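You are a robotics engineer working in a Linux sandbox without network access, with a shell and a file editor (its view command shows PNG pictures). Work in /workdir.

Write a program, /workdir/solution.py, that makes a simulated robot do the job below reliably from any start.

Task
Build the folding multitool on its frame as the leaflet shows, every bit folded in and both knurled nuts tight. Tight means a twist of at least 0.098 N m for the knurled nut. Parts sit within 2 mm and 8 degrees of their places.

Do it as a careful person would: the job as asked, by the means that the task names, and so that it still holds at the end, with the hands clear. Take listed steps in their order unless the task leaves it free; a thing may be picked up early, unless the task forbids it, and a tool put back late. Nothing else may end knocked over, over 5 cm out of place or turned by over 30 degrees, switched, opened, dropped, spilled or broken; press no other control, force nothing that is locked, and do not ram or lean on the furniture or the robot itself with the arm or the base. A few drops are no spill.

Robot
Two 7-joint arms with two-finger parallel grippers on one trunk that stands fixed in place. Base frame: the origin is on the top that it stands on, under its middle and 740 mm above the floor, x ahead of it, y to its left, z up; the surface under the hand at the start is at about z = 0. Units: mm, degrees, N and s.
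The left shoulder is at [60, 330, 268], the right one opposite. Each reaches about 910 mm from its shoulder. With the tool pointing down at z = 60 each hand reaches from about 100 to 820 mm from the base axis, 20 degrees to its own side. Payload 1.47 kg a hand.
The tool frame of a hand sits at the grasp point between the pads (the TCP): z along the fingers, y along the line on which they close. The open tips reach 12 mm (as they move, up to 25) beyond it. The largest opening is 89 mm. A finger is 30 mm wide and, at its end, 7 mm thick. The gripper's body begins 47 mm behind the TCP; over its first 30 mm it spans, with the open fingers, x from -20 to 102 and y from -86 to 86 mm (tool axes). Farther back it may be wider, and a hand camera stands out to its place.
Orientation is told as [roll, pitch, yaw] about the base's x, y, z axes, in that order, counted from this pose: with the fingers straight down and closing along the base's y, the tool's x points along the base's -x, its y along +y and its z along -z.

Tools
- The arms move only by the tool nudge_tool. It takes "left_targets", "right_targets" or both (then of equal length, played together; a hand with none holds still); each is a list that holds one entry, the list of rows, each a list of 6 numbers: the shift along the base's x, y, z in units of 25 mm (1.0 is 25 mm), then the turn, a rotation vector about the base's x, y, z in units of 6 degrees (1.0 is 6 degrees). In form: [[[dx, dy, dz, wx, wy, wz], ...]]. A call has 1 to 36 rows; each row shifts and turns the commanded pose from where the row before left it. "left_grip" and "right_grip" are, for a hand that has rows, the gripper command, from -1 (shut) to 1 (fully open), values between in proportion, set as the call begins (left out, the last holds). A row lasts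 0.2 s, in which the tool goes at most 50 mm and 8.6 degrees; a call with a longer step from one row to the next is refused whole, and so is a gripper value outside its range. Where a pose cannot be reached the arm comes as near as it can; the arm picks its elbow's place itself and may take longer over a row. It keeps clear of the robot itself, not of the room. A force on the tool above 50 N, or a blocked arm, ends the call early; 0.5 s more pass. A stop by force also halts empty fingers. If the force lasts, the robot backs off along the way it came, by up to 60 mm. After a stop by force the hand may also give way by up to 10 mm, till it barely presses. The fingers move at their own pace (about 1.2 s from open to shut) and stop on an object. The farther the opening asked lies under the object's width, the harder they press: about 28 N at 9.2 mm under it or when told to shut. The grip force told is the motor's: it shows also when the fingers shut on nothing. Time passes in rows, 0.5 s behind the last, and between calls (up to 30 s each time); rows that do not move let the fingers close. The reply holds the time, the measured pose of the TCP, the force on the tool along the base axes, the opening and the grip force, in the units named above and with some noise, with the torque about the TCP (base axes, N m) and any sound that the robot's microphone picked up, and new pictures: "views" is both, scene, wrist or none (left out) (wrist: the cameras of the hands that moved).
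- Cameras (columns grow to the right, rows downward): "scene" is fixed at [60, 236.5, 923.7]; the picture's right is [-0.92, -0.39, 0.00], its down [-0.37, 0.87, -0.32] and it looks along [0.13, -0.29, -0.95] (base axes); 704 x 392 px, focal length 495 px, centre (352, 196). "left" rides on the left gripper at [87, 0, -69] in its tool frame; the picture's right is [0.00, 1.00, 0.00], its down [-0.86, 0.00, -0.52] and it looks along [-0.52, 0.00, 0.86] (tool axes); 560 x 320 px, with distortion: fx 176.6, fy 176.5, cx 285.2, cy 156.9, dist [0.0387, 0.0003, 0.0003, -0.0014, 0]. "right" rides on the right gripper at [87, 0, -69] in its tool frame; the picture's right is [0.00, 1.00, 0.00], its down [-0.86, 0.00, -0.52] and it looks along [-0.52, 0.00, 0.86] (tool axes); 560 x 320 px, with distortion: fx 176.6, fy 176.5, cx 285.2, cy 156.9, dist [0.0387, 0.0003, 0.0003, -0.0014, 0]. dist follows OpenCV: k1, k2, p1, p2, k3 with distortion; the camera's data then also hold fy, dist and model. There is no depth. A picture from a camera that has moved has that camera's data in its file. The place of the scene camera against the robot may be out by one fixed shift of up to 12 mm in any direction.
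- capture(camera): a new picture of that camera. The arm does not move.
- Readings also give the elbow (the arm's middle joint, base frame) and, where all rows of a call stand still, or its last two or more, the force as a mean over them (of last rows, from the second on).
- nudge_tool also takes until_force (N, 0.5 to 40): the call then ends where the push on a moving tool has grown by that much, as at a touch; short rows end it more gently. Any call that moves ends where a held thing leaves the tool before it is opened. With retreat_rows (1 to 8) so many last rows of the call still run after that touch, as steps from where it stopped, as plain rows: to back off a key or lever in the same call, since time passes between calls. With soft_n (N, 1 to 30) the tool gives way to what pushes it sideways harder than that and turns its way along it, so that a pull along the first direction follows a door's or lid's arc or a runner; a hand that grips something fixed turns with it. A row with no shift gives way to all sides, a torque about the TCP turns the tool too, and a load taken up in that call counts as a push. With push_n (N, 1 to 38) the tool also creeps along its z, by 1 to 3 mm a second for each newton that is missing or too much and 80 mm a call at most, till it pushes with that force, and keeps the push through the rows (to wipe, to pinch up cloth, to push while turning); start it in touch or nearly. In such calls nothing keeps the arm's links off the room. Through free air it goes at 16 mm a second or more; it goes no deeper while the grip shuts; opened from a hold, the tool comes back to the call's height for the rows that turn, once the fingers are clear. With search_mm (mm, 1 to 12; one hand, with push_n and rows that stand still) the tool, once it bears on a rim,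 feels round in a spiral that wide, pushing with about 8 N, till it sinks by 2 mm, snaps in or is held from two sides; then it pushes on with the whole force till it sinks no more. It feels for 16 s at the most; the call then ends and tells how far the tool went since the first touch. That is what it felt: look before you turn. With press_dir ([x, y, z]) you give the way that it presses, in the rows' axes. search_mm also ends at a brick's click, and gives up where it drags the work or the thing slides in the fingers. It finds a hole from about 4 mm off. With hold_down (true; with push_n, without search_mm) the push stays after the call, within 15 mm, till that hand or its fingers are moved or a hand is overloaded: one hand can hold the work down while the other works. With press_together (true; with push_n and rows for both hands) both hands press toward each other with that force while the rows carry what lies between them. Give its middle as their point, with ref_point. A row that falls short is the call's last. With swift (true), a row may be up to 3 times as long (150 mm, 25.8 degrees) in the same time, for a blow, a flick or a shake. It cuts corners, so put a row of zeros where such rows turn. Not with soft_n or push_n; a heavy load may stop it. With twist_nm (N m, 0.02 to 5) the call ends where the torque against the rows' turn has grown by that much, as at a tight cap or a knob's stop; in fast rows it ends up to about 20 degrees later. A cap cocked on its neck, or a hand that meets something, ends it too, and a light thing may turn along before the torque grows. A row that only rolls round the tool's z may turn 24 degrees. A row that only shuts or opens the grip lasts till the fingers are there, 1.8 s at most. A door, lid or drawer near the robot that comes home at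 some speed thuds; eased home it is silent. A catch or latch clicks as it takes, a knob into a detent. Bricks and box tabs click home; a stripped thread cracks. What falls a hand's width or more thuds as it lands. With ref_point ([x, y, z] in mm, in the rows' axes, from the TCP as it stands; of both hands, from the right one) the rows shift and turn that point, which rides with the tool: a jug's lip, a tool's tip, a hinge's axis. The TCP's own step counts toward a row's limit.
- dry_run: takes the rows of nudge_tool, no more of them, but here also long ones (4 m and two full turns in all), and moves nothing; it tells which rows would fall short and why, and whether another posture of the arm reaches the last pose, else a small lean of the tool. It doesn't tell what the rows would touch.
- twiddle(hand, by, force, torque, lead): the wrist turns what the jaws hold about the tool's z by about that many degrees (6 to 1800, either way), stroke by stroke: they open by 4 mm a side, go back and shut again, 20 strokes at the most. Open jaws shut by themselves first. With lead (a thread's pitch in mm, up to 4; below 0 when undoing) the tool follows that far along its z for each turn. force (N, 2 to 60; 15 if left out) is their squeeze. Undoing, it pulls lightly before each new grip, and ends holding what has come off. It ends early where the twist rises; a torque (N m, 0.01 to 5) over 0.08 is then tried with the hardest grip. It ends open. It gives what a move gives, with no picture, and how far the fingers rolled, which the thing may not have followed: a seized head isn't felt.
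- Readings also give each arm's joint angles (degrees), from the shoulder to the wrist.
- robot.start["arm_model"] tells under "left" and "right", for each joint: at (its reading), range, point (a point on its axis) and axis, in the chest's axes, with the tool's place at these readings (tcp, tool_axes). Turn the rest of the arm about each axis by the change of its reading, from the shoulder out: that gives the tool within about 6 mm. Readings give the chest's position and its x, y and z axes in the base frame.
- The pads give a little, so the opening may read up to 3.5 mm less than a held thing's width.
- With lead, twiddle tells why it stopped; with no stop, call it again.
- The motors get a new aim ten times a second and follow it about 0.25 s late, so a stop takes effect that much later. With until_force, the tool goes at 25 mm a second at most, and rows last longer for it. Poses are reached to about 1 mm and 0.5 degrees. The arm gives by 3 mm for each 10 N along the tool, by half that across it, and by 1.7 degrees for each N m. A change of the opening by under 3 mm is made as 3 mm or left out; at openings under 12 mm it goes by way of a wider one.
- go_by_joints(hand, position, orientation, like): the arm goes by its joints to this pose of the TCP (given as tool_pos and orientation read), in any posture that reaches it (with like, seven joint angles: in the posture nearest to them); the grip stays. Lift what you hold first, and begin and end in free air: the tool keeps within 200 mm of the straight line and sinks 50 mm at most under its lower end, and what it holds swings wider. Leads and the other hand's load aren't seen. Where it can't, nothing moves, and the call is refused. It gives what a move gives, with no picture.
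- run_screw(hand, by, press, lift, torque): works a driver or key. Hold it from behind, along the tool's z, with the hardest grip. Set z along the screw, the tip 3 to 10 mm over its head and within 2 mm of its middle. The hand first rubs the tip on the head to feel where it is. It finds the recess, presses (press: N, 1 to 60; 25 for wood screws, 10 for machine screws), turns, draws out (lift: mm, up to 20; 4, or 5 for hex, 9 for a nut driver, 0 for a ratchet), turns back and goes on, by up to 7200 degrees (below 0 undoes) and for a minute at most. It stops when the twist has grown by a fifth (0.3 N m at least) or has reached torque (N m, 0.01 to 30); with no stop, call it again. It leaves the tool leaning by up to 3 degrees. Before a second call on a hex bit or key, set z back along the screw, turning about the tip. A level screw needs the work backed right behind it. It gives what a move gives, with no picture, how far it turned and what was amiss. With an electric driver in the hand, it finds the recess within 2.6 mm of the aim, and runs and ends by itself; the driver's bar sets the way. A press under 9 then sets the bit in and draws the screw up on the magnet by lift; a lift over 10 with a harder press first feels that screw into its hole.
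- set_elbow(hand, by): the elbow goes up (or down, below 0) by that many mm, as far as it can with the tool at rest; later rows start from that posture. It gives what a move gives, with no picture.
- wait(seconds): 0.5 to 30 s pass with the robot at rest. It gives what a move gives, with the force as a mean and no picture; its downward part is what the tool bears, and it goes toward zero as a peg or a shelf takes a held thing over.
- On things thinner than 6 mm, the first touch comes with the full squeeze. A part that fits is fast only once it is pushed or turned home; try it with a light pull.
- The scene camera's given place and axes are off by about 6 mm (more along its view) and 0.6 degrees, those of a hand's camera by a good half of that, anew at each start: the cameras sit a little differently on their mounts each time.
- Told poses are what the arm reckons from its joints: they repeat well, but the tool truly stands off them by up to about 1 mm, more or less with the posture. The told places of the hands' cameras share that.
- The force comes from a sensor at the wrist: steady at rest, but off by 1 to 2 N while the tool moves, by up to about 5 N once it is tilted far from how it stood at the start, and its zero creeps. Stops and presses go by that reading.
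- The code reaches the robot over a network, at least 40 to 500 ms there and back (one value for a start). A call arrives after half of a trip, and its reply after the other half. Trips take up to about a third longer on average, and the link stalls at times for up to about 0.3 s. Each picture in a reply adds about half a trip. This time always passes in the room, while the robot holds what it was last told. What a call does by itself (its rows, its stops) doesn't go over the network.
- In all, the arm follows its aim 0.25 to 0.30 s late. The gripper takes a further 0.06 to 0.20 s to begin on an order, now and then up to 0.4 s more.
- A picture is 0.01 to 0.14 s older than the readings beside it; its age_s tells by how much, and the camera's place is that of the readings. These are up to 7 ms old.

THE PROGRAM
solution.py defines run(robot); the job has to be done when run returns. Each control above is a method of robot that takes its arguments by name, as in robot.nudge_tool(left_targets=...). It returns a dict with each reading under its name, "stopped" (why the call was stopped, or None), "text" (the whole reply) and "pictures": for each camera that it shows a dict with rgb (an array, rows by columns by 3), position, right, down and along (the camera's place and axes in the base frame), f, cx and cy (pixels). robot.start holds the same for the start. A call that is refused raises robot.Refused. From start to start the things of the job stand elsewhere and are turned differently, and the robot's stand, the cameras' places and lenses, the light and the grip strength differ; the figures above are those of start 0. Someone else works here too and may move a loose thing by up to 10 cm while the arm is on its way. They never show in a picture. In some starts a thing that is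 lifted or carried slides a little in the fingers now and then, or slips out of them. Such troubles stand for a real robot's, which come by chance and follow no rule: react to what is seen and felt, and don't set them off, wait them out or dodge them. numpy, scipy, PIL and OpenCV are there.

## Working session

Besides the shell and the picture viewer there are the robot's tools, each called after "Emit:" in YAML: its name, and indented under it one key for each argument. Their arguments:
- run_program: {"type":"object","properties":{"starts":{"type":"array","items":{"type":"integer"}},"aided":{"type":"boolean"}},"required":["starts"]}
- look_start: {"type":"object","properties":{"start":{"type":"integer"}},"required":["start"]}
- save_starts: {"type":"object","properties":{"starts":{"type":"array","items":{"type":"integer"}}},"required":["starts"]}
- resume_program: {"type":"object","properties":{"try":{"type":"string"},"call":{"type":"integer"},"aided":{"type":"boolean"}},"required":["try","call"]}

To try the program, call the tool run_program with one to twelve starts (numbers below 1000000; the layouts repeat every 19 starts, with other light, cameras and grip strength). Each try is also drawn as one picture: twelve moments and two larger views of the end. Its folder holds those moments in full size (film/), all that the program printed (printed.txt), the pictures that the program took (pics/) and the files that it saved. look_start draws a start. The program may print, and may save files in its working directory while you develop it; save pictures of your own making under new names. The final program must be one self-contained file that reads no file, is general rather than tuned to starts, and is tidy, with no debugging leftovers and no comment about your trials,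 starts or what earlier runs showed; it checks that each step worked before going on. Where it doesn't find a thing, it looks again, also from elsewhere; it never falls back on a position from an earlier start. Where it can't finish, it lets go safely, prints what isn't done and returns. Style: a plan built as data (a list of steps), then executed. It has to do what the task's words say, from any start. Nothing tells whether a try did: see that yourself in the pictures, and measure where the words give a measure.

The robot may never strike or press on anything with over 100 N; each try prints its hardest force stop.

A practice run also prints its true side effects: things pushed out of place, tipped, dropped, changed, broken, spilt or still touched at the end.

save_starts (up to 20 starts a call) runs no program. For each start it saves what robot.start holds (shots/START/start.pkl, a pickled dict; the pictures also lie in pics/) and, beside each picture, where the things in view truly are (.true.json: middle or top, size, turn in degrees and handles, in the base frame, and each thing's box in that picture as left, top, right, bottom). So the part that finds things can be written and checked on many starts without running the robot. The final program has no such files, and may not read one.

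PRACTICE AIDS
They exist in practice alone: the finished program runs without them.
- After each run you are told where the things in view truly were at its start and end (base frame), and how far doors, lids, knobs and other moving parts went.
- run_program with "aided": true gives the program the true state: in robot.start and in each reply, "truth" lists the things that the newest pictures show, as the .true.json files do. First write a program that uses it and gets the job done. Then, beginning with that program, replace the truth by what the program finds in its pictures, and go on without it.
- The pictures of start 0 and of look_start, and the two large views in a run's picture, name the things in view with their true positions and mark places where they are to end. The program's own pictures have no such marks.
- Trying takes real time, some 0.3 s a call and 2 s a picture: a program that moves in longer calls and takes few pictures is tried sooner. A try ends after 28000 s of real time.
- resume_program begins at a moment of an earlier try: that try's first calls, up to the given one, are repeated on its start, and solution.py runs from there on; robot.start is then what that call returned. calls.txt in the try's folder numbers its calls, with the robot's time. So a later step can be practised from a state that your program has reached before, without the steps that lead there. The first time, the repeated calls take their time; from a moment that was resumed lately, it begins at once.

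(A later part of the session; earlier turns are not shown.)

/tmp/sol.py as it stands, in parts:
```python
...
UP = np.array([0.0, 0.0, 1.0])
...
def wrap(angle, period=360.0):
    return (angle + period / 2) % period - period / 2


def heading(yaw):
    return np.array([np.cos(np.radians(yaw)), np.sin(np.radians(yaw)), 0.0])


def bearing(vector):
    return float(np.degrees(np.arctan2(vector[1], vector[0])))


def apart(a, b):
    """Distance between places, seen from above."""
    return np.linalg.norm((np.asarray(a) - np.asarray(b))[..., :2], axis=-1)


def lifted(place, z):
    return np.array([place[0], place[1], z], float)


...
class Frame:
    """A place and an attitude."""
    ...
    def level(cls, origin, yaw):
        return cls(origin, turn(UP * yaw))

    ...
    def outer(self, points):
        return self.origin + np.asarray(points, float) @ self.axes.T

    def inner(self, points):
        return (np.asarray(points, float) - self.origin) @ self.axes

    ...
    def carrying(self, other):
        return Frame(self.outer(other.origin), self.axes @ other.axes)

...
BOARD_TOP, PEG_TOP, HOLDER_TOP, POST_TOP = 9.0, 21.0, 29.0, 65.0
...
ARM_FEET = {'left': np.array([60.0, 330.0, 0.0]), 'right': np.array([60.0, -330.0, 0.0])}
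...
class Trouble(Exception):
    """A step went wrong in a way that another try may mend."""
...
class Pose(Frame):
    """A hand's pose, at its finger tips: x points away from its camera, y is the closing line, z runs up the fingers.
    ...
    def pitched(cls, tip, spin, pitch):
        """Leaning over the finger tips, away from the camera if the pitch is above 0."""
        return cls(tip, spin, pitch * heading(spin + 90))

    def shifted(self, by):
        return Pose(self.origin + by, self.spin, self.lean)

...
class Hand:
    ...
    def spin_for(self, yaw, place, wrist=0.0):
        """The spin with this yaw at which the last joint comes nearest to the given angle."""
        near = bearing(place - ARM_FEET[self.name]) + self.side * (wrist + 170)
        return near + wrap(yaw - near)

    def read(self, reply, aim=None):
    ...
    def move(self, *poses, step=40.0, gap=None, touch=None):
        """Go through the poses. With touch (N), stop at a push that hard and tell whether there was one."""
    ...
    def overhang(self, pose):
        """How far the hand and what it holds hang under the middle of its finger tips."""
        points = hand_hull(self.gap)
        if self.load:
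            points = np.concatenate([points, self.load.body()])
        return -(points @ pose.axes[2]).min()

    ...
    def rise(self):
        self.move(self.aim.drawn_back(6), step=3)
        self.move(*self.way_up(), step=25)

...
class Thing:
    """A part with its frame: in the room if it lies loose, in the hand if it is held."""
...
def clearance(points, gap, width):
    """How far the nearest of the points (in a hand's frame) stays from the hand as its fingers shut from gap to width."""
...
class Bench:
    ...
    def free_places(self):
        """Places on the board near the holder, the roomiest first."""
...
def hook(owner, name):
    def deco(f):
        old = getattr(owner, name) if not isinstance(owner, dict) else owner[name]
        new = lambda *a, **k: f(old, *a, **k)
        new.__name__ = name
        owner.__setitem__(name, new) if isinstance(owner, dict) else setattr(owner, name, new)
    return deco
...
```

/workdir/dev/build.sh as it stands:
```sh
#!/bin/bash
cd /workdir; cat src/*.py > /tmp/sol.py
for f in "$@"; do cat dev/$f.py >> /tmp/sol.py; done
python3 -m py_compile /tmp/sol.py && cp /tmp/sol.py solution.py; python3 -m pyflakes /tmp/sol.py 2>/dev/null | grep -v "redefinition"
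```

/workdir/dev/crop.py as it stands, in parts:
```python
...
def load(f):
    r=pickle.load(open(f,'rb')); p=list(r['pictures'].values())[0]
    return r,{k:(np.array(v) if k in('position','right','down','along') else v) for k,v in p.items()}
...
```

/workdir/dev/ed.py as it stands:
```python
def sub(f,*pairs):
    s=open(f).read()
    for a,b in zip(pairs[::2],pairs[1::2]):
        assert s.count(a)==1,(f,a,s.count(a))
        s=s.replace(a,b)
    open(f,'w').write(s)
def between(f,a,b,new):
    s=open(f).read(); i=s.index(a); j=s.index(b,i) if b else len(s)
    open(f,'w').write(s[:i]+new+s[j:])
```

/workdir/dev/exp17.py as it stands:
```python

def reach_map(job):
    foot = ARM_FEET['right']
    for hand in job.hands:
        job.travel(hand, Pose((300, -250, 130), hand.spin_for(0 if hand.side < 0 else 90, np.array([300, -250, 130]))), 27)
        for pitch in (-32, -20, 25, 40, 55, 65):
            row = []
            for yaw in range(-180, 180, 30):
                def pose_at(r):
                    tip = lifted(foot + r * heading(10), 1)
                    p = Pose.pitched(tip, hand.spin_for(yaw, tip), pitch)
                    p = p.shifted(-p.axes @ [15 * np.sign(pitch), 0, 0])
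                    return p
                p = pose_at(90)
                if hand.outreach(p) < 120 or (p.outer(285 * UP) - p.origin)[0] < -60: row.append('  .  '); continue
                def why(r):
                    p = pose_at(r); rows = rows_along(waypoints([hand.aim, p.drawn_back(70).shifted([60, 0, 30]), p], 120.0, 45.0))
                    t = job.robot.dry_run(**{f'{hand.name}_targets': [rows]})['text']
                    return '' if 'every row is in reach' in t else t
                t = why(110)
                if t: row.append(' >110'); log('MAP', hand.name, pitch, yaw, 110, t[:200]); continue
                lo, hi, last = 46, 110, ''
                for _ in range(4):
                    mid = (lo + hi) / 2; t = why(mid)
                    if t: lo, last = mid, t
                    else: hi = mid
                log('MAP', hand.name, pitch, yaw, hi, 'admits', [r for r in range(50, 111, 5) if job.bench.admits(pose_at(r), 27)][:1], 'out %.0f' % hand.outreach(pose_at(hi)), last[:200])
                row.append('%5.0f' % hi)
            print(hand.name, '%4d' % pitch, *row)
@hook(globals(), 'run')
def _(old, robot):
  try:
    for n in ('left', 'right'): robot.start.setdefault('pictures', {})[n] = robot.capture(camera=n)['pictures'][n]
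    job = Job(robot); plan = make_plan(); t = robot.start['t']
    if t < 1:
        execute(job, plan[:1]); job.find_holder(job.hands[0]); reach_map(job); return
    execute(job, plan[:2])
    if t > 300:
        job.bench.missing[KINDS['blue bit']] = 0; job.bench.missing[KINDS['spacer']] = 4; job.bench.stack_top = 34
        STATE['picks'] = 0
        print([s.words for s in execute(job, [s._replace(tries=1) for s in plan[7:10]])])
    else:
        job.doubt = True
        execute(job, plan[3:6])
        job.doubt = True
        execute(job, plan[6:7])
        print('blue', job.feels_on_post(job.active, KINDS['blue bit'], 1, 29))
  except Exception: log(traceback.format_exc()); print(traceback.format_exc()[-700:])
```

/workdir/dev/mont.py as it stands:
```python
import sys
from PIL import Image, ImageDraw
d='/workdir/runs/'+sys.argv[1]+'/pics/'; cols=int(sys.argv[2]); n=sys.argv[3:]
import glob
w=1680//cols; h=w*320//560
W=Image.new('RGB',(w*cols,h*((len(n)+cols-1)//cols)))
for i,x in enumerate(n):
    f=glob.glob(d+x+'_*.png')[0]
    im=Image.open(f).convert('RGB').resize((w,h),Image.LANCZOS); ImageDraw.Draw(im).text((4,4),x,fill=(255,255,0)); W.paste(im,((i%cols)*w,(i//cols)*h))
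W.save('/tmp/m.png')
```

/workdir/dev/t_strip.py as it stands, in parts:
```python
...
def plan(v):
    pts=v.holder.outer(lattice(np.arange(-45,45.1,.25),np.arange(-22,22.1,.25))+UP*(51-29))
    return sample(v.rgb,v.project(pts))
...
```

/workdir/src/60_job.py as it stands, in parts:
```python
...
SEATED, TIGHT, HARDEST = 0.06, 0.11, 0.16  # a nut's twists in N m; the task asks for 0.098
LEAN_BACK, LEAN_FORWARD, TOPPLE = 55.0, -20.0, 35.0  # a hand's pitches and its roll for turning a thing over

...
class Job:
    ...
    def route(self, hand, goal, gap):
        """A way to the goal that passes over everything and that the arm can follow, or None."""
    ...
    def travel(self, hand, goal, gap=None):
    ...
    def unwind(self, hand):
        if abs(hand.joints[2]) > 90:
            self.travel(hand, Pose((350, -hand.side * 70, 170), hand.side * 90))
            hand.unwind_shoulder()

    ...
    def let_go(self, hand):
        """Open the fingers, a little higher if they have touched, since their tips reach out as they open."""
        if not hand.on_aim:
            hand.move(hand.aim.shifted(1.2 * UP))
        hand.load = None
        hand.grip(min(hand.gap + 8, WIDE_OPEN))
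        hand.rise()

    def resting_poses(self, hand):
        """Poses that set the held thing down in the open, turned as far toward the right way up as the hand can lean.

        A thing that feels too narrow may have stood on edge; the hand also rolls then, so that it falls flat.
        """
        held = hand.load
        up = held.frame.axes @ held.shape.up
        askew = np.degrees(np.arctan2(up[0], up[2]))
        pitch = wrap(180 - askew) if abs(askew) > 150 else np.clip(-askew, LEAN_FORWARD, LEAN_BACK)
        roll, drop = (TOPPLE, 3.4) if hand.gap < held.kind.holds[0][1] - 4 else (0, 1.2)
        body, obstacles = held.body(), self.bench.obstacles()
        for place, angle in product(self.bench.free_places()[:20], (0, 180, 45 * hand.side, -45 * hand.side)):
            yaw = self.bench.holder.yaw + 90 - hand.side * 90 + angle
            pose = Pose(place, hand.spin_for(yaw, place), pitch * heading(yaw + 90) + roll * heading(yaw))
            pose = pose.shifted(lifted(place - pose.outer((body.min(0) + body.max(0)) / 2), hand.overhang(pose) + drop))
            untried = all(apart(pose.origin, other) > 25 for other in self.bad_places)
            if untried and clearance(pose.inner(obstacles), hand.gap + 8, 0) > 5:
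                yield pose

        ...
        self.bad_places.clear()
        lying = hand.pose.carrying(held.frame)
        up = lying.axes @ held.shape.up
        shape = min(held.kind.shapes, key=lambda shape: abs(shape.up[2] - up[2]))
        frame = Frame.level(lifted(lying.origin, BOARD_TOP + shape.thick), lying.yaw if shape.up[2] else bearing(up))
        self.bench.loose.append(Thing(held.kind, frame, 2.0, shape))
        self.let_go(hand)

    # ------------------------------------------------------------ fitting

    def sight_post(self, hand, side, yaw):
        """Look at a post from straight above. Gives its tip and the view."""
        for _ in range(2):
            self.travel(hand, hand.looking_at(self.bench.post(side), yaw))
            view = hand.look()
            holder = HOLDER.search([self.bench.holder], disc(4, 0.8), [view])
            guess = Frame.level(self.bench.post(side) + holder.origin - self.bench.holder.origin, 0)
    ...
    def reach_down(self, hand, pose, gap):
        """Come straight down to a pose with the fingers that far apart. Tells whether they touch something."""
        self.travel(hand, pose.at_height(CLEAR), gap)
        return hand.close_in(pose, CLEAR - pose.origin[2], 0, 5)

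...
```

```bash
cd /workdir; grep -v "^    \|  view\|NOREACH" runs/053_start142/log.txt | cut -c1-170 | tail -48; echo; sed -n '/== thread/,$p' runs/054_start135/log.txt | cut -c1-150 | head -70
```

```text
== withdraw
== get_bearings
CAL right [ 0.95 -1.86  4.42 -0.3   0.26  0.22] [259.9  -56.04  29.  ] y89.7 t0.0
CAL left [ 0.79  3.08  3.93 -0.46  0.23 -0.19] [259.75 -53.94  29.  ] y90.3 t0.0
STOCK [('blue', 0.96, 262, -74), ('gree', 0.82, 249, 87), ('red ', 0.86, 191, 192), ('purp', 0.88, 361, 87), ('oran', 0.88, 247, 192), ('oran', 0.2, 250, 165), ('spac', 0
== check_fitted blue bit 1 0
POST 1 [259.92 -17.25  65.  ] off [ 0.33 -0.32] merit 0.94 24
FELT 33.30034543536485
WIDTH 24.4
STOCK [('blue', 0.97, 261, -74)]
TROUBLE the blue bit is not on its post
== recover the blue bit is not on its post
== thread blue bit 1 0
GRASP right [260.76 -68.19  29.8 ] -80 lean 0 gap 25 cost 32.5 True
MEAS blue bit 0 True 1.88 [264.35 -72.88  34.  ] y107.0 t0.0 [30, 31] TRUE [256.0, -47.0, 32.0] y107.0 t180
GRASP right [262.59 -67.14  30.2 ] -73 lean 0 gap 25 cost 2.4 True
POST 1 [260.53 -19.14  65.  ] off [ 0.14 -0.61] merit 0.84 32
SEAT blue bit [6.2  0.   3.73] diff [-0.47 -0.58 -0.  ] yaw -1.5 merit 0.71 32 TRUEDIFF [ 1.  -0.6 -0.3] t179
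ON blue bit miss [-0.3  -0.55 -5.07]
EASE [-0.25 -0.25] dt 2 True
LETGO blue bit foot 30.5 F [-0.2, -0.4, 0.1]
== check_fitted blue bit 1 0
POST 1 [260.38 -19.35  65.  ] off [-0.01 -0.81] merit 0.83 33
SEES True 33
== straighten blue bit 1
SKEW -0.1 t0 34 TRUE [261.0, -45.0, 32.0] y-88.0 t180
== thread spacer -1 0
GRASP right [ 242.32 -166.31   14.5 ] -90 lean 0 gap 23 cost 0.5 True
MEAS spacer 0 True 1.89 [ 242.51 -164.91   26.  ] y0.0 t0.0 [35, 36] TRUE [243.0, -165.0, 24.0] y-90.0 t0
GRASP right [ 242.51 -164.91   20.5 ] -90 lean 0 gap 23 cost -2.4 True
POST -1 [259.38 -92.97  65.  ] off [0.26 0.37] merit 0.95 37
SEAT spacer [0.07 0.   5.5 ] diff [ 0.73 -0.21 -0.  ] yaw 0.0 merit 0.65 37 TRUEDIFF [0.1 0.  0.9] t0
ON spacer miss [ 0.04  0.2  -4.8 ]
EASE [0.05 0.14] dt 2 True
LETGO spacer foot 30.2 F [-0.1, 0.1, 0.2]
== check_fitted spacer -1 0
POST -1 [259.67 -93.26  65.  ] off [0.55 0.08] merit 0.88 38
FELT 33.40015352702369
WIDTH 12.0
POST 1 [259.34 -18.7   65.  ] off [0.55 0.64] merit 0.89 39
FELT 33.700076763511845
WIDTH 13.7

== thread green bit -1 1
GRASP left [395.11  70.21  14.5 ] 90 lean 0 gap 25 cost 2.3 True
    l t455 [395.3 131.3  75.9] 90.0 [ 0.1 -0. ] F [0.1, 0.1, 0.0] M [-0.03, 0.01, 0.0] g 25.2 0.1 E [91, 311, 563] J [28, -3, 3, 144, 0, 40, -60] 
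    l t456 [395.3 131.8  76.1] 90.1 [0. 0.] F [0.2, 0.1, 0.0] M [-0.03, 0.04, 0.0] g 25.2 0.1 E [91, 311, 564] J [28, -3, 3, 144, 0, 39, -60] 
  view 24
    l t457 [395.4  70.7  75.8] 90.0 [ 0.1 -0. ] F [0.0, 0.2, 0.0] M [-0.05, -0.01, 0.0] g 25.2 0.1 E [114, 290, 558] J [31, 3, 7, 137, -1, 40, -52] 
    l t458 [395.5  71.1  75.9] 90.1 [0. 0.] F [-0.1, 0.4, 0.0] M [-0.06, -0.01, 0.0] g 25.2 0.0 E [114, 291, 558] J [31, 3, 7, 137, 0, 40, -52] 
  view 25
MEAS green bit 0 True 1.58 [395.44  69.18  14.  ] y-85.0 t0.0 [24, 25] TRUE [398.0, 42.0, 13.0] y-85.0 t90
GRASP left [395.44  69.18  10.2 ] 95 lean 0 gap 25 cost 2.7 True
    l t462 [395.6  69.6  75.9] 94.9 [0. 0.] F [0.2, 0.3, 0.3] M [-0.06, 0.03, 0.0] g 25.2 0.1 E [114, 290, 558] J [31, 3, 7, 136, -1, 40, -47] 
    l t463 [395.6  69.6  76. ] 94.9 [0. 0.] F [0.1, 0.4, 0.2] M [-0.06, 0.02, 0.0] g 25.2 0.1 E [114, 290, 558] J [31, 3, 7, 137, 0, 40, -47] 
    l t466 [395.6  69.3  21. ] 94.9 [0. 0.] F [0.4, 0.0, 0.4] M [0.0, 0.06, 0.0] g 25.2 0.0 E [147, 270, 546] J [31, 11, 7, 138, -2, 31, -46] 
    l t467 [395.9  69.2  15.5] 94.9 [0. 0.] F [0.4, 0.1, 0.1] M [-0.01, 0.07, 0.0] g 25.2 0.1 E [151, 268, 545] J [31, 12, 6, 138, -3, 30, -45] 
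    l t469 [395.8  69.2  15.2] 94.9 [0. 0.] F [0.2, 0.1, 0.1] M [-0.03, 0.02, 0.0] g 25.2 0.0 E [151, 268, 544] J [31, 12, 6, 138, -3, 30, -45] 
    l t471 [395.7  69.4   9.4] 94.9 [0. 0.] F [0.1, -0.2, -0.1] M [0.02, 0.01, 0.0] g 25.2 0.1 E [155, 266, 543] J [31, 12, 6, 138, -3, 29, -45] 
    l t473 [395.6  69.3   9.5] 94.9 [0. 0.] F [0.1, -0.3, 0.0] M [0.03, 0.0, 0.0] g 5.0 27.8 E [155, 266, 543] J [31, 12, 6, 138, -3, 29, -45] 
    l t474 [395.7  69.2  13.2] 94.9 [0. 0.] F [0.2, 0.0, 0.4] M [0.01, 0.04, 0.0] g 5.0 26.6 E [153, 267, 544] J [31, 12, 7, 138, -3, 30, -45] 
    l t475 [395.5  69.1  18.8] 94.9 [0. 0.] F [0.1, 0.0, 0.1] M [0.0, 0.01, 0.0] g 5.0 27.4 E [149, 269, 546] J [31, 11, 7, 138, -2, 31, -45] 
    l t477 [395.1  69.9  77. ] 94.9 [0. 0.] F [0.1, -0.2, 0.2] M [0.03, 0.02, 0.0] g 5.0 27.2 E [113, 291, 558] J [30, 3, 8, 137, -1, 41, -47] 
    l t479 [438.2  71.2  82. ] 90.5 [-0.4 35. ] F [1.1, 2.1, 0.0] M [-0.27, 0.13, 0.2] g 5.0 27.0 E [251, 252, 483] J [21, 34, 6, 92, 12, 86, -67] 
    l t480 [397.9  71.7  25.6] 90.5 [-0.3 34.9] F [1.2, 2.4, -0.4] M [-0.29, 0.17, 0.22] g 5.0 26.9 E [246, 249, 486] J [22, 33, 7, 104, 13, 74, -68] 
    l t483 [398.7  71.4  17.3] 90.5 [-0.3 34.9] F [1.3, 2.1, -0.2] M [-0.26, 0.16, 0.2] g 5.0 26.9 E [249, 248, 482] J [22, 34, 7, 104, 13, 74, -68] 
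LETGO green bit foot 16.9 F [1.3, 2.1, -0.2]
    l t484 [398.7  71.4  17.4] 90.5 [-0.3 34.9] F [1.4, 2.2, -0.1] M [-0.27, 0.18, 0.2] g 13.0 0.1 E [249, 248, 483] J [22, 34, 7, 104, 13, 74, -68] 
    l t486 [402.1  71.1  22.9] 90.5 [-0.4 34.9] F [1.2, 1.9, 0.3] M [-0.24, 0.12, 0.18] g 13.0 0.0 E [249, 248, 483] J [22, 34, 7, 104, 13, 74, -68] 
    l t487 [444.5  72.   83.6] 90.5 [-0.3 34.9] F [1.0, 2.3, 0.1] M [-0.29, 0.11, 0.21] g 13.0 0.1 E [254, 253, 480] J [20, 34, 7, 91, 11, 86, -66] 
GRASP left [401.26  71.29  10.2 ] 91 lean 0 gap 25 cost 5.7 True
    l t490 [400.6 132.5  75.8] 90.4 [-0.   0.1] F [0.0, -0.1, 0.2] M [0.01, 0.0, 0.0] g 24.8 0.1 E [94, 308, 563] J [23, -2, 7, 143, 1, 40, -60] 
    l t491 [400.6 132.5  75.8] 90.4 [-0.   0.2] F [0.1, -0.1, 0.3] M [0.01, 0.01, 0.0] g 24.8 0.1 E [95, 308, 563] J [23, -2, 7, 143, 1, 40, -60] 
  view 26
    l t492 [400.5  71.6  75.8] 90.4 [-0.   0.2] F [0.1, 0.4, 0.1] M [-0.06, 0.01, 0.0] g 24.8 0.1 E [118, 290, 557] J [27, 4, 10, 136, -1, 41, -52] 
    l t494 [401.4  70.9  75.6] 90.4 [-0.   0.2] F [0.1, 0.3, 0.1] M [-0.04, 0.02, 0.0] g 24.8 0.1 E [119, 290, 557] J [27, 4, 10, 136, -1, 41, -52] 
  view 27
MEAS green bit 0 True 1.62 [397.27  72.24  14.  ] y-90.4 t0.0 [26, 27] TRUE [397.0, 45.0, 13.0] y-91.0 t90
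GRASP left [397.27  72.24  10.2 ] 90 lean 0 gap 25 cost 2.6 True
    l t496 [397.3  72.   75.7] 89.9 [0.  0.2] F [0.3, -0.2, 0.2] M [0.03, 0.05, 0.0] g 24.8 0.0 E [116, 291, 558] J [27, 3, 10, 136, -1, 41, -52] 
    l t497 [397.4  72.   75.7] 89.9 [0.  0.2] F [0.4, -0.3, 0.3] M [0.04, 0.05, 0.0] g 24.8 0.1 E [116, 291, 558] J [27, 3, 10, 136, -1, 41, -52] 
    l t500 [397.3  72.2  21.4] 89.9 [0.  0.3] F [-0.2, 0.4, 0.4] M [-0.06, -0.02, 0.0] g 24.8 0.1 E [150, 274, 546] J [27, 11, 10, 138, -3, 32, -50] 
    l t502 [397.4  72.2  15.4] 89.4 [0.  0.2] F [0.2, 0.0, 0.2] M [-0.01, 0.04, -0.01] g 24.8 0.1 E [154, 272, 544] J [27, 12, 10, 138, -4, 30, -50] 
    l t504 [397.3  72.2   9.5] 89.5 [0.  0.3] F [0.0, 0.2, 0.3] M [-0.03, 0.01, 0.0] g 24.8 0.1 E [158, 270, 543] J [27, 13, 10, 138, -4, 30, -50] 
    l t505 [397.5  72.2   9.7] 89.5 [0.  0.2] F [0.0, 0.2, 0.4] M [-0.04, -0.01, 0.01] g 5.0 26.7 E [158, 270, 543] J [27, 13, 10, 138, -4, 30, -50] 
    l t506 [397.1  72.3  13. ] 89.4 [0.  0.2] F [0.1, 0.1, 0.0] M [-0.02, 0.03, -0.01] g 5.0 26.6 E [156, 271, 544] J [27, 12, 10, 138, -4, 30, -50] 
    l t508 [397.1  72.4  19.2] 89.4 [0.  0.2] F [0.1, -0.2, -0.2] M [0.02, 0.01, 0.0] g 5.0 26.7 E [151, 273, 546] J [27, 11, 10, 138, -4, 31, -51] 
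    l t509 [397.1  72.1  77.3] 89.5 [-0.1  0.2] F [0.4, -0.3, 0.3] M [0.04, 0.05, -0.01] g 0.0 22.5 E [114, 292, 558] J [26, 3, 11, 136, -1, 41, -53] 
TROUBLE the green bit slipped out of the fingers
== recover the green bit slipped out of the fingers
    l t510 [397.1  72.   84.1] 89.4 [0.  0.2] F [0.0, -0.1, -0.1] M [0.01, 0.0, -0.01] g 0.0 22.9 E [111, 294, 559] J [26, 2, 11, 136, 0, 42, -53] 
    l t511 [397.1  72.1  83.9] 89.4 [0.  0.2] F [0.0, -0.2, -0.3] M [0.02, 0.01, -0.01] g 0.0 22.8 E [111, 294, 559] J [26, 2, 11, 136, 0, 42, -53] 
    l t513 [290.3 187.1 168.6] 89.8 [-0.2 -0.1] F [0.2, -0.1, 0.1] M [0.02, 0.04, -0.01] g 0.0 22.7 E [-75, 389, 527] J [26, -40, 6, 157, 4, 63, -62] 
    l t514 [290.4 187.2 169.7] 89.8 [-0.1 -0.1] F [0.3, 0.1, 0.0] M [-0.01, 0.04, 0.0] g 0.0 22.8 E [-75, 389, 527] J [26, -40, 6, 156, 4, 63, -62] 
    l t516 [290.4 187.2 169.6] 89.8 [-0.1  0. ] F [0.2, 0.1, 0.0] M [-0.02, 0.03, 0.0] g 87.8 0.0 E [-75, 389, 527] J [26, -40, 6, 156, 4, 63, -62] 
  view 28
    l t519 [289.9 366.8 169.8] 90.2 [-0.1 -0.1] F [0.0, -0.2, 0.3] M [0.03, 0.0, 0.0] g 87.8 0.0 E [-134, 378, 488] J [10, -52, -17, 161, -14, 70, -86
    l t520 [289.8 366.7 169.7] 90.2 [ 0.  -0.1] F [0.1, -0.2, 0.2] M [0.03, 0.01, 0.0] g 87.8 0.0 E [-134, 378, 488] J [10, -52, -16, 161, -14, 70, -8
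  view 29
    l t522 [350.1 400.3 169.6] 135.0 [-0.   0.3] F [0.0, -0.2, -0.1] M [0.02, 0.0, 0.0] g 87.8 0.1 E [-57, 342, 541] J [0, -33, -13, 152, -8, 61, -52]
    r t526 [289.7  63.4 169.6] -89.9 [-0.4 -0.1] F [0.0, 0.2, -0.3] M [-0.04, -0.01, 0.0] g 88.6 0.0 E [85, -286, 561] J [35, 0, 24, 123, 0, 58, -30] 
    r t527 [289.8  63.2 169.8] -90.0 [-0.3 -0.1] F [0.1, 0.2, -0.4] M [-0.03, 0.0, 0.0] g 88.6 0.0 E [84, -286, 561] J [35, 0, 24, 123, 0, 58, -30] 
  view 30
    r t530 [ 289.7 -136.9  170.3] -89.9 [-0.   0.3] F [0.0, 0.1, 0.0] M [-0.02, -0.01, 0.0] g 88.6 0.0 E [-43, -379, 543] J [30, -32, 9, 152, 6, 61, -
    r t531 [ 289.6 -136.5  170.2] -89.8 [-0.1  0.4] F [-0.2, 0.1, -0.1] M [-0.01, -0.03, 0.0] g 88.6 0.1 E [-42, -379, 543] J [30, -32, 9, 151, 6, 61,
  view 31
    r t533 [ 289.  -316.2  169.3] -89.8 [-0.1 -0. ] F [-0.1, 0.2, 0.0] M [-0.04, -0.02, 0.0] g 88.6 0.0 E [-127, -394, 490] J [16, -52, -11, 162, -9, 
    r t534 [ 290.1 -316.7  170.4] -89.8 [-0.2 -0. ] F [-0.2, 0.1, -0.2] M [-0.03, -0.03, 0.0] g 88.6 0.0 E [-126, -394, 491] J [16, -51, -11, 162, -9,
  view 32
STOCK [('gree', 0.68, 397, 76)]
```

```bash
cd /workdir; python3 dev/mont.py 049_start139 2 809 813 838 842 889 920
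```

```text
(no output)
```

View /tmp/m.png

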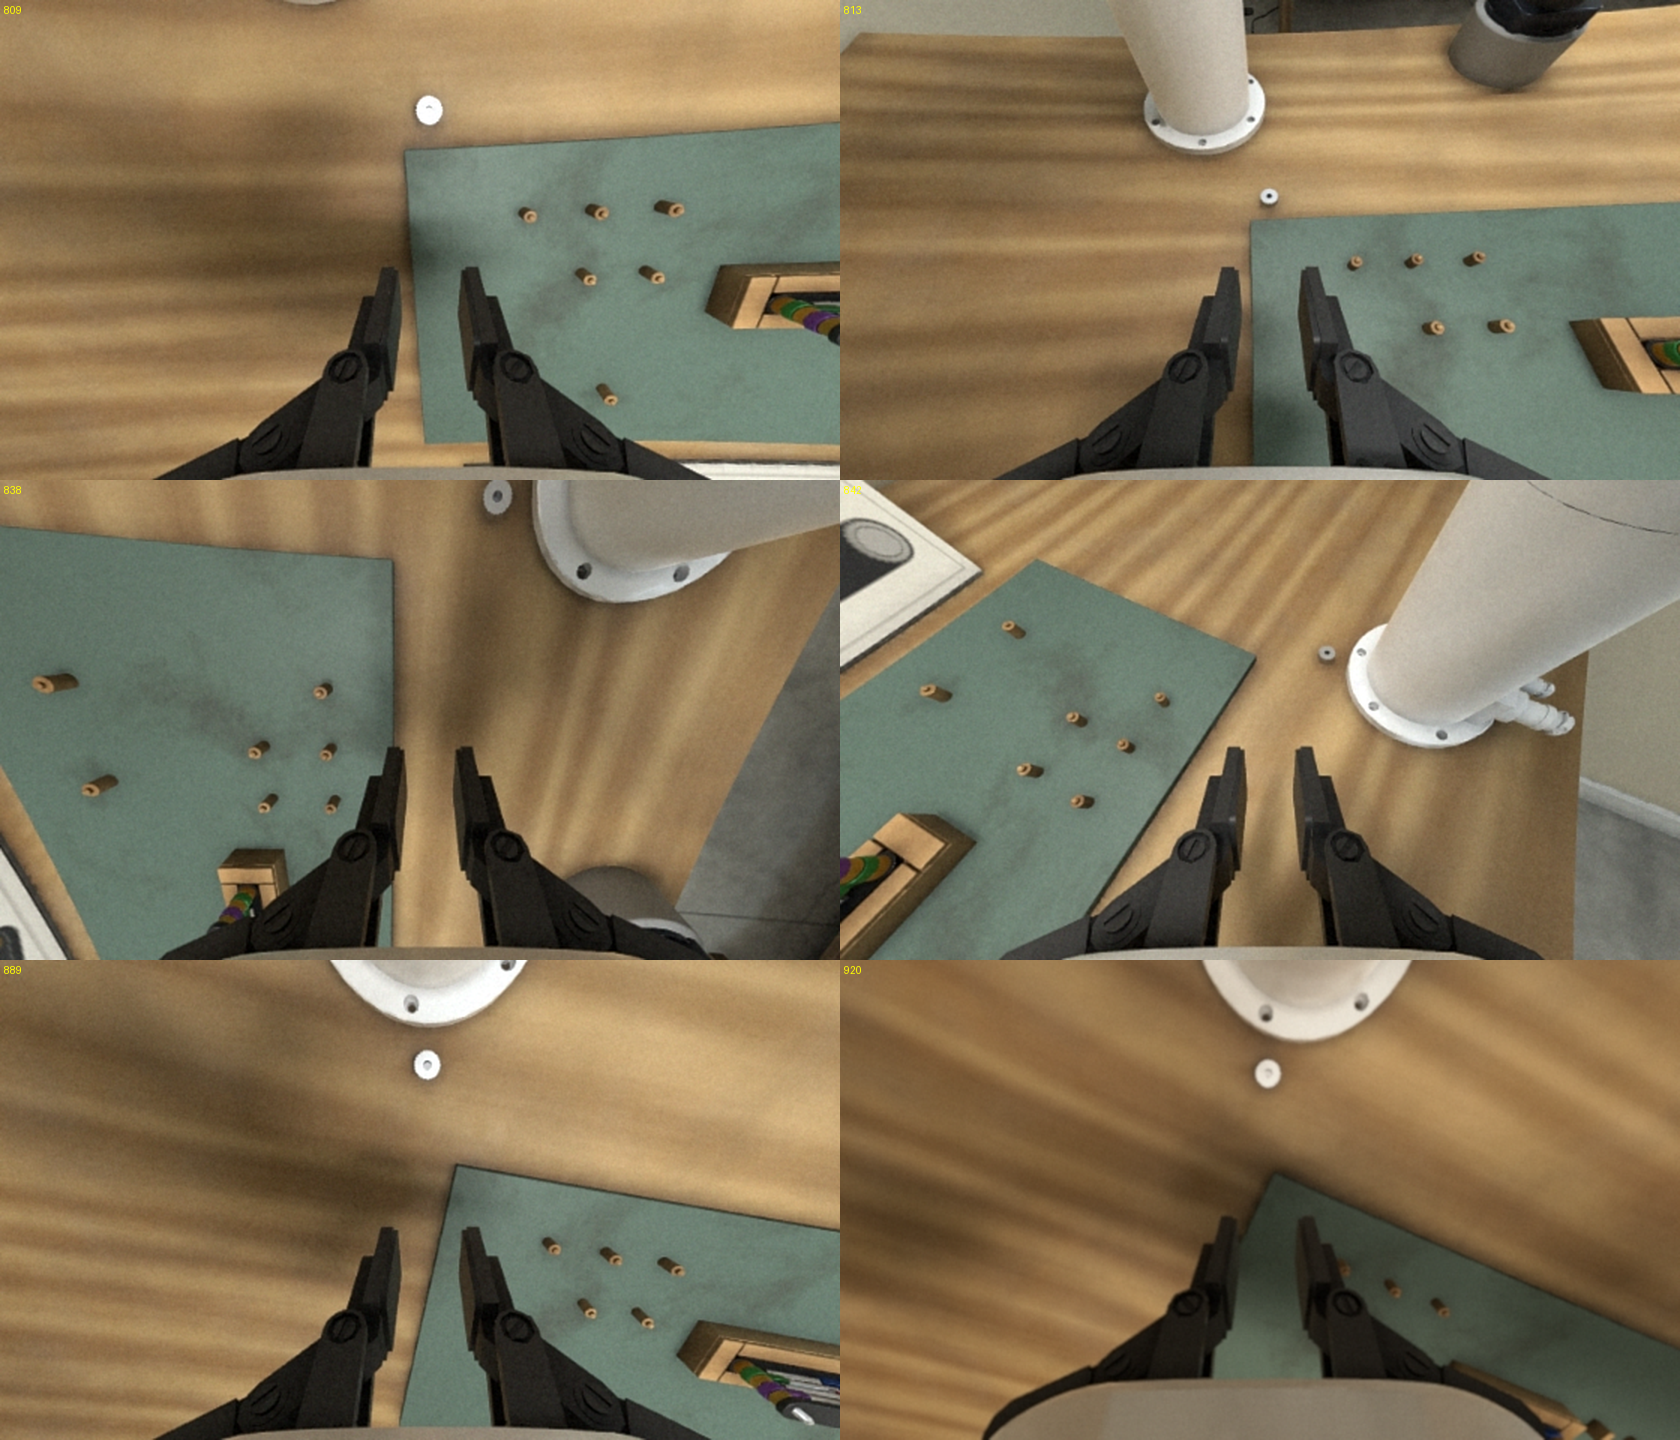

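```bash
cd /workdir; python3 - <<'E'
import sys; sys.path.insert(0,'dev')
from ed import sub, between
J='src/60_job.py'
sub(J,"LEAN_BACK, LEAN_FORWARD, TOPPLE = 55.0, -20.0, 35.0  # a hand's pitches and its roll for turning a thing over","LEAN_BACK, LEAN_FORWARD = 55.0, -20.0  # a hand's pitches for turning a thing over")
between(J,'    def resting_poses(','    # ------------------------------------------------------------ fitting','''    def resting_poses(self, hand, room):
        """Poses that set the held thing down in the open, turned as far toward the right way up as the hand can lean."""
        held = hand.load
        up = held.frame.axes @ held.shape.up
        askew = np.degrees(np.arctan2(up[0], up[2]))
        pitch = wrap(180 - askew) if abs(askew) > 150 else np.clip(-askew, LEAN_FORWARD, LEAN_BACK)
        body, obstacles = held.body(), self.bench.obstacles()
        for place, angle in product(self.bench.free_places()[:20], (0, 180, 45 * hand.side, -45 * hand.side)):
            yaw = self.bench.holder.yaw + 90 - hand.side * 90 + angle
            pose = Pose.pitched(place, hand.spin_for(yaw, place), pitch)
            pose = pose.shifted(lifted(place - pose.outer((body.min(0) + body.max(0)) / 2), hand.overhang(pose) + 1.2))
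            untried = all(apart(pose.origin, other) > 25 for other in self.bad_places)
            if untried and clearance(pose.inner(obstacles), hand.gap + room, 0) > 5:
                yield pose

    def topple(self, hand, pose, height):
        """Sweep a finger over a thing that may stand on edge, so that it falls flat."""
        over = Pose(lifted(pose.origin, BOARD_TOP + 0.7 * height), pose.spin)
        if not self.reach_down(hand, over, 22):
            hand.move(hand.aim.shifted(18 * over.axes[:, 1]), step=2, touch=5)
        hand.rise()

    def lay_down(self, hand):
        self.unwind(hand)
        held, width = hand.load, hand.load.kind.holds[0][1]
        on_edge = hand.gap < width - 4
        pose = next((pose for pose in self.resting_poses(hand, 44 if on_edge else 8) if self.route(hand, pose, hand.gap)), None)
        if pose is None:
            raise Trouble(f'there is no room to lay the {held.kind.name} down')
        self.bad_places.append(pose.origin)
        self.travel(hand, pose.shifted(8 * UP))
        hand.move(pose, step=1.0, touch=3)
        self.bad_places.clear()
        lying = hand.pose.carrying(held.frame)
        up = lying.axes @ held.shape.up
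        shape = min(held.kind.shapes, key=lambda shape: abs(shape.up[2] - up[2]))
        frame = Frame.level(lifted(lying.origin, BOARD_TOP + shape.thick), lying.yaw if shape.up[2] else bearing(up))
        self.bench.loose.append(Thing(held.kind, frame, 2.0, shape))
        self.let_go(hand)
        if on_edge:
            self.topple(hand, pose, width)

''')
s=open('dev/exp17.py').read()
i=s.index('def reach_map'); j=s.index("@hook(globals(), 'run')")
s=s[:i]+'''def reach_map(job):
    foot = ARM_FEET['right']
    for hand in job.hands:
        job.travel(hand, Pose((300, -250, 130), hand.spin_for(0 if hand.side < 0 else 90, np.array([300, -250, 130]))), 27)
        for pitch in (-32, 55, 60, 65):
            row = []
            for yaw in ((-5, 10, 25) if hand.side < 0 else (25, 40)):
                yaw += 180 * (pitch < 0)
                def pose_at(r):
                    tip = lifted(foot + r * heading(10), 0.8)
                    p = Pose.pitched(tip, hand.spin_for(yaw, tip), pitch)
                    return p.shifted(-p.axes @ [15 * np.sign(pitch), 0, 0])
                lo, hi = 78, 110
                for _ in range(5):
                    mid = (lo + hi) / 2
                    if job.route(hand, pose_at(mid), 27): hi = mid
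                    else: lo = mid
                row.append('%5.0f' % hi)
            print(hand.name, '%4d' % pitch, *row)
'''+s[j:]
s=s.replace("[s._replace(tries=1) for s in plan[7:10]]","[s._replace(tries=3) for s in plan[7:10]]")
open('dev/exp17.py','w').write(s)
E
dev/build.sh debug exp17; python3 dev/mont.py 049_start135 3 2101 2105 2127 2131 2135 2142 2154 2158 2179 2183 2208 2212 2232 2236 2252
```

```text
(no output)
```

Emit:
run_program:
  starts: [139]
  aided: true

```text
start 139: the program ran to its end; ended at 56 s after 150 calls; force stops 0; side effects: none; picture: runs/055_start139/film.png
truly, at the start (base frame, mm): blue hex bit middle [355.0, 214.0, 24.0], turned -90.0 degrees; brass spacer middle [245.0, -115.0, 24.0], turned -90.0 degrees; green star bit middle [300.0, 114.0, 24.0], turned -90.0 degrees; brass spacer middle [245.0, -160.0, 24.0], turned -90.0 degrees; red hex bit middle [245.0, 213.0, 24.0], turned -90.0 degrees; brass spacer middle [245.0, -205.0, 24.0], turned -90.0 degrees; purple cross bit middle [410.0, 114.0, 24.0], turned -90.0 degrees; brass spacer middle [293.0, -115.0, 24.0], turned -90.0 degrees; orange hex bit middle [300.0, 214.0, 24.0], turned -90.0 degrees; brass spacer middle [293.0, -160.0, 24.0], turned -90.0 degrees; black side plate middle [405.0, -165.0, 23.0], turned -90.0 degrees; knurled nut middle [231.0, 42.0, 14.0], turned 29.0 degrees; knurled nut middle [178.0, -268.0, 5.0], turned 71.0 degrees; multitool frame middle [310.0, -5.0, 45.0], turned -90.0 degrees; multitool job board middle [335.0, -5.0, 14.0], turned -90.0 degrees; multitool leaflet middle [601.0, -35.0, 133.0], turned -89.0 degrees
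truly, at the end (base frame, mm): blue hex bit middle [355.0, 214.0, 24.0], turned -90.0 degrees; brass spacer middle [245.0, -115.0, 24.0], turned -90.0 degrees; green star bit middle [300.0, 114.0, 24.0], turned -90.0 degrees; brass spacer middle [245.0, -160.0, 24.0], turned -90.0 degrees; red hex bit middle [245.0, 213.0, 24.0], turned -90.0 degrees; brass spacer middle [245.0, -205.0, 24.0], turned -90.0 degrees; purple cross bit middle [410.0, 114.0, 24.0], turned -90.0 degrees; brass spacer middle [293.0, -115.0, 24.0], turned -90.0 degrees; orange hex bit middle [300.0, 214.0, 24.0], turned -90.0 degrees; brass spacer middle [293.0, -160.0, 24.0], turned -90.0 degrees; black side plate middle [405.0, -165.0, 23.0], turned -90.0 degrees; knurled nut middle [231.0, 42.0, 14.0], turned 29.0 degrees; knurled nut middle [178.0, -268.0, 5.0], turned 71.0 degrees; multitool frame middle [310.0, -5.0, 45.0], turned -90.0 degrees; multitool job board middle [335.0, -5.0, 14.0], turned -90.0 degrees; multitool leaflet middle [601.0, -35.0, 133.0], turned -89.0 degrees
right  -32   103    99   102
right   55    95    91    93
right   60    93    89    91
right   65    92    87    89
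left  -32   104   109
left   55    99   103
left   60    98   103
left   65    98   102
```

Emit:
resume_program:
  try: "049_start135"
  call: 285
  aided: true

```text
start 135: the program ran to its end; ended at 574 s after 204 calls; force stops 0; side effects: none; picture: runs/056_start135/film.png
truly, at the start (base frame, mm): blue hex bit middle [355.0, 264.0, 24.0], turned -90.0 degrees; brass spacer middle [245.0, -65.0, 24.0], turned -90.0 degrees; green star bit middle [300.0, 164.0, 24.0], turned -90.0 degrees; brass spacer middle [245.0, -110.0, 24.0], turned -90.0 degrees; red hex bit middle [245.0, 263.0, 24.0], turned -90.0 degrees; brass spacer middle [245.0, -155.0, 24.0], turned -90.0 degrees; purple cross bit middle [410.0, 164.0, 24.0], turned -90.0 degrees; brass spacer middle [293.0, -65.0, 24.0], turned -90.0 degrees; orange hex bit middle [300.0, 264.0, 24.0], turned -90.0 degrees; brass spacer middle [293.0, -110.0, 24.0], turned -90.0 degrees; black side plate middle [405.0, -115.0, 23.0], turned -90.0 degrees; knurled nut middle [461.0, 45.0, 14.0], turned -85.0 degrees; knurled nut middle [205.0, -31.0, 14.0], turned 86.0 degrees; multitool frame middle [310.0, 45.0, 45.0], turned -90.0 degrees; multitool leaflet middle [597.0, 56.0, 133.0], turned -90.0 degrees; multitool job board middle [335.0, 45.0, 14.0], turned -90.0 degrees
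truly, at the end (base frame, mm): blue hex bit middle [311.0, 55.0, 32.0], turned -88.0 degrees; brass spacer middle [245.0, -65.0, 24.0], turned -90.0 degrees; green star bit middle [311.0, 34.0, 37.0], turned 88.0 degrees; brass spacer middle [245.0, -110.0, 24.0], turned -90.0 degrees; red hex bit middle [245.0, 263.0, 24.0], turned -90.0 degrees; brass spacer middle [245.0, -155.0, 24.0], turned -90.0 degrees; purple cross bit middle [410.0, 164.0, 24.0], turned -90.0 degrees; orange hex bit middle [300.0, 263.0, 24.0], turned -90.0 degrees; brass spacer middle [293.0, -110.0, 24.0], turned -90.0 degrees; black side plate middle [405.0, -115.0, 23.0], turned -90.0 degrees; knurled nut middle [461.0, 45.0, 14.0], turned -85.0 degrees; knurled nut middle [205.0, -31.0, 14.0], turned 86.0 degrees; multitool frame middle [310.0, 45.0, 45.0], turned -90.0 degrees; multitool job board middle [335.0, 45.0, 14.0], turned -90.0 degrees; multitool leaflet middle [597.0, 56.0, 133.0], turned -90.0 degrees
[]
```

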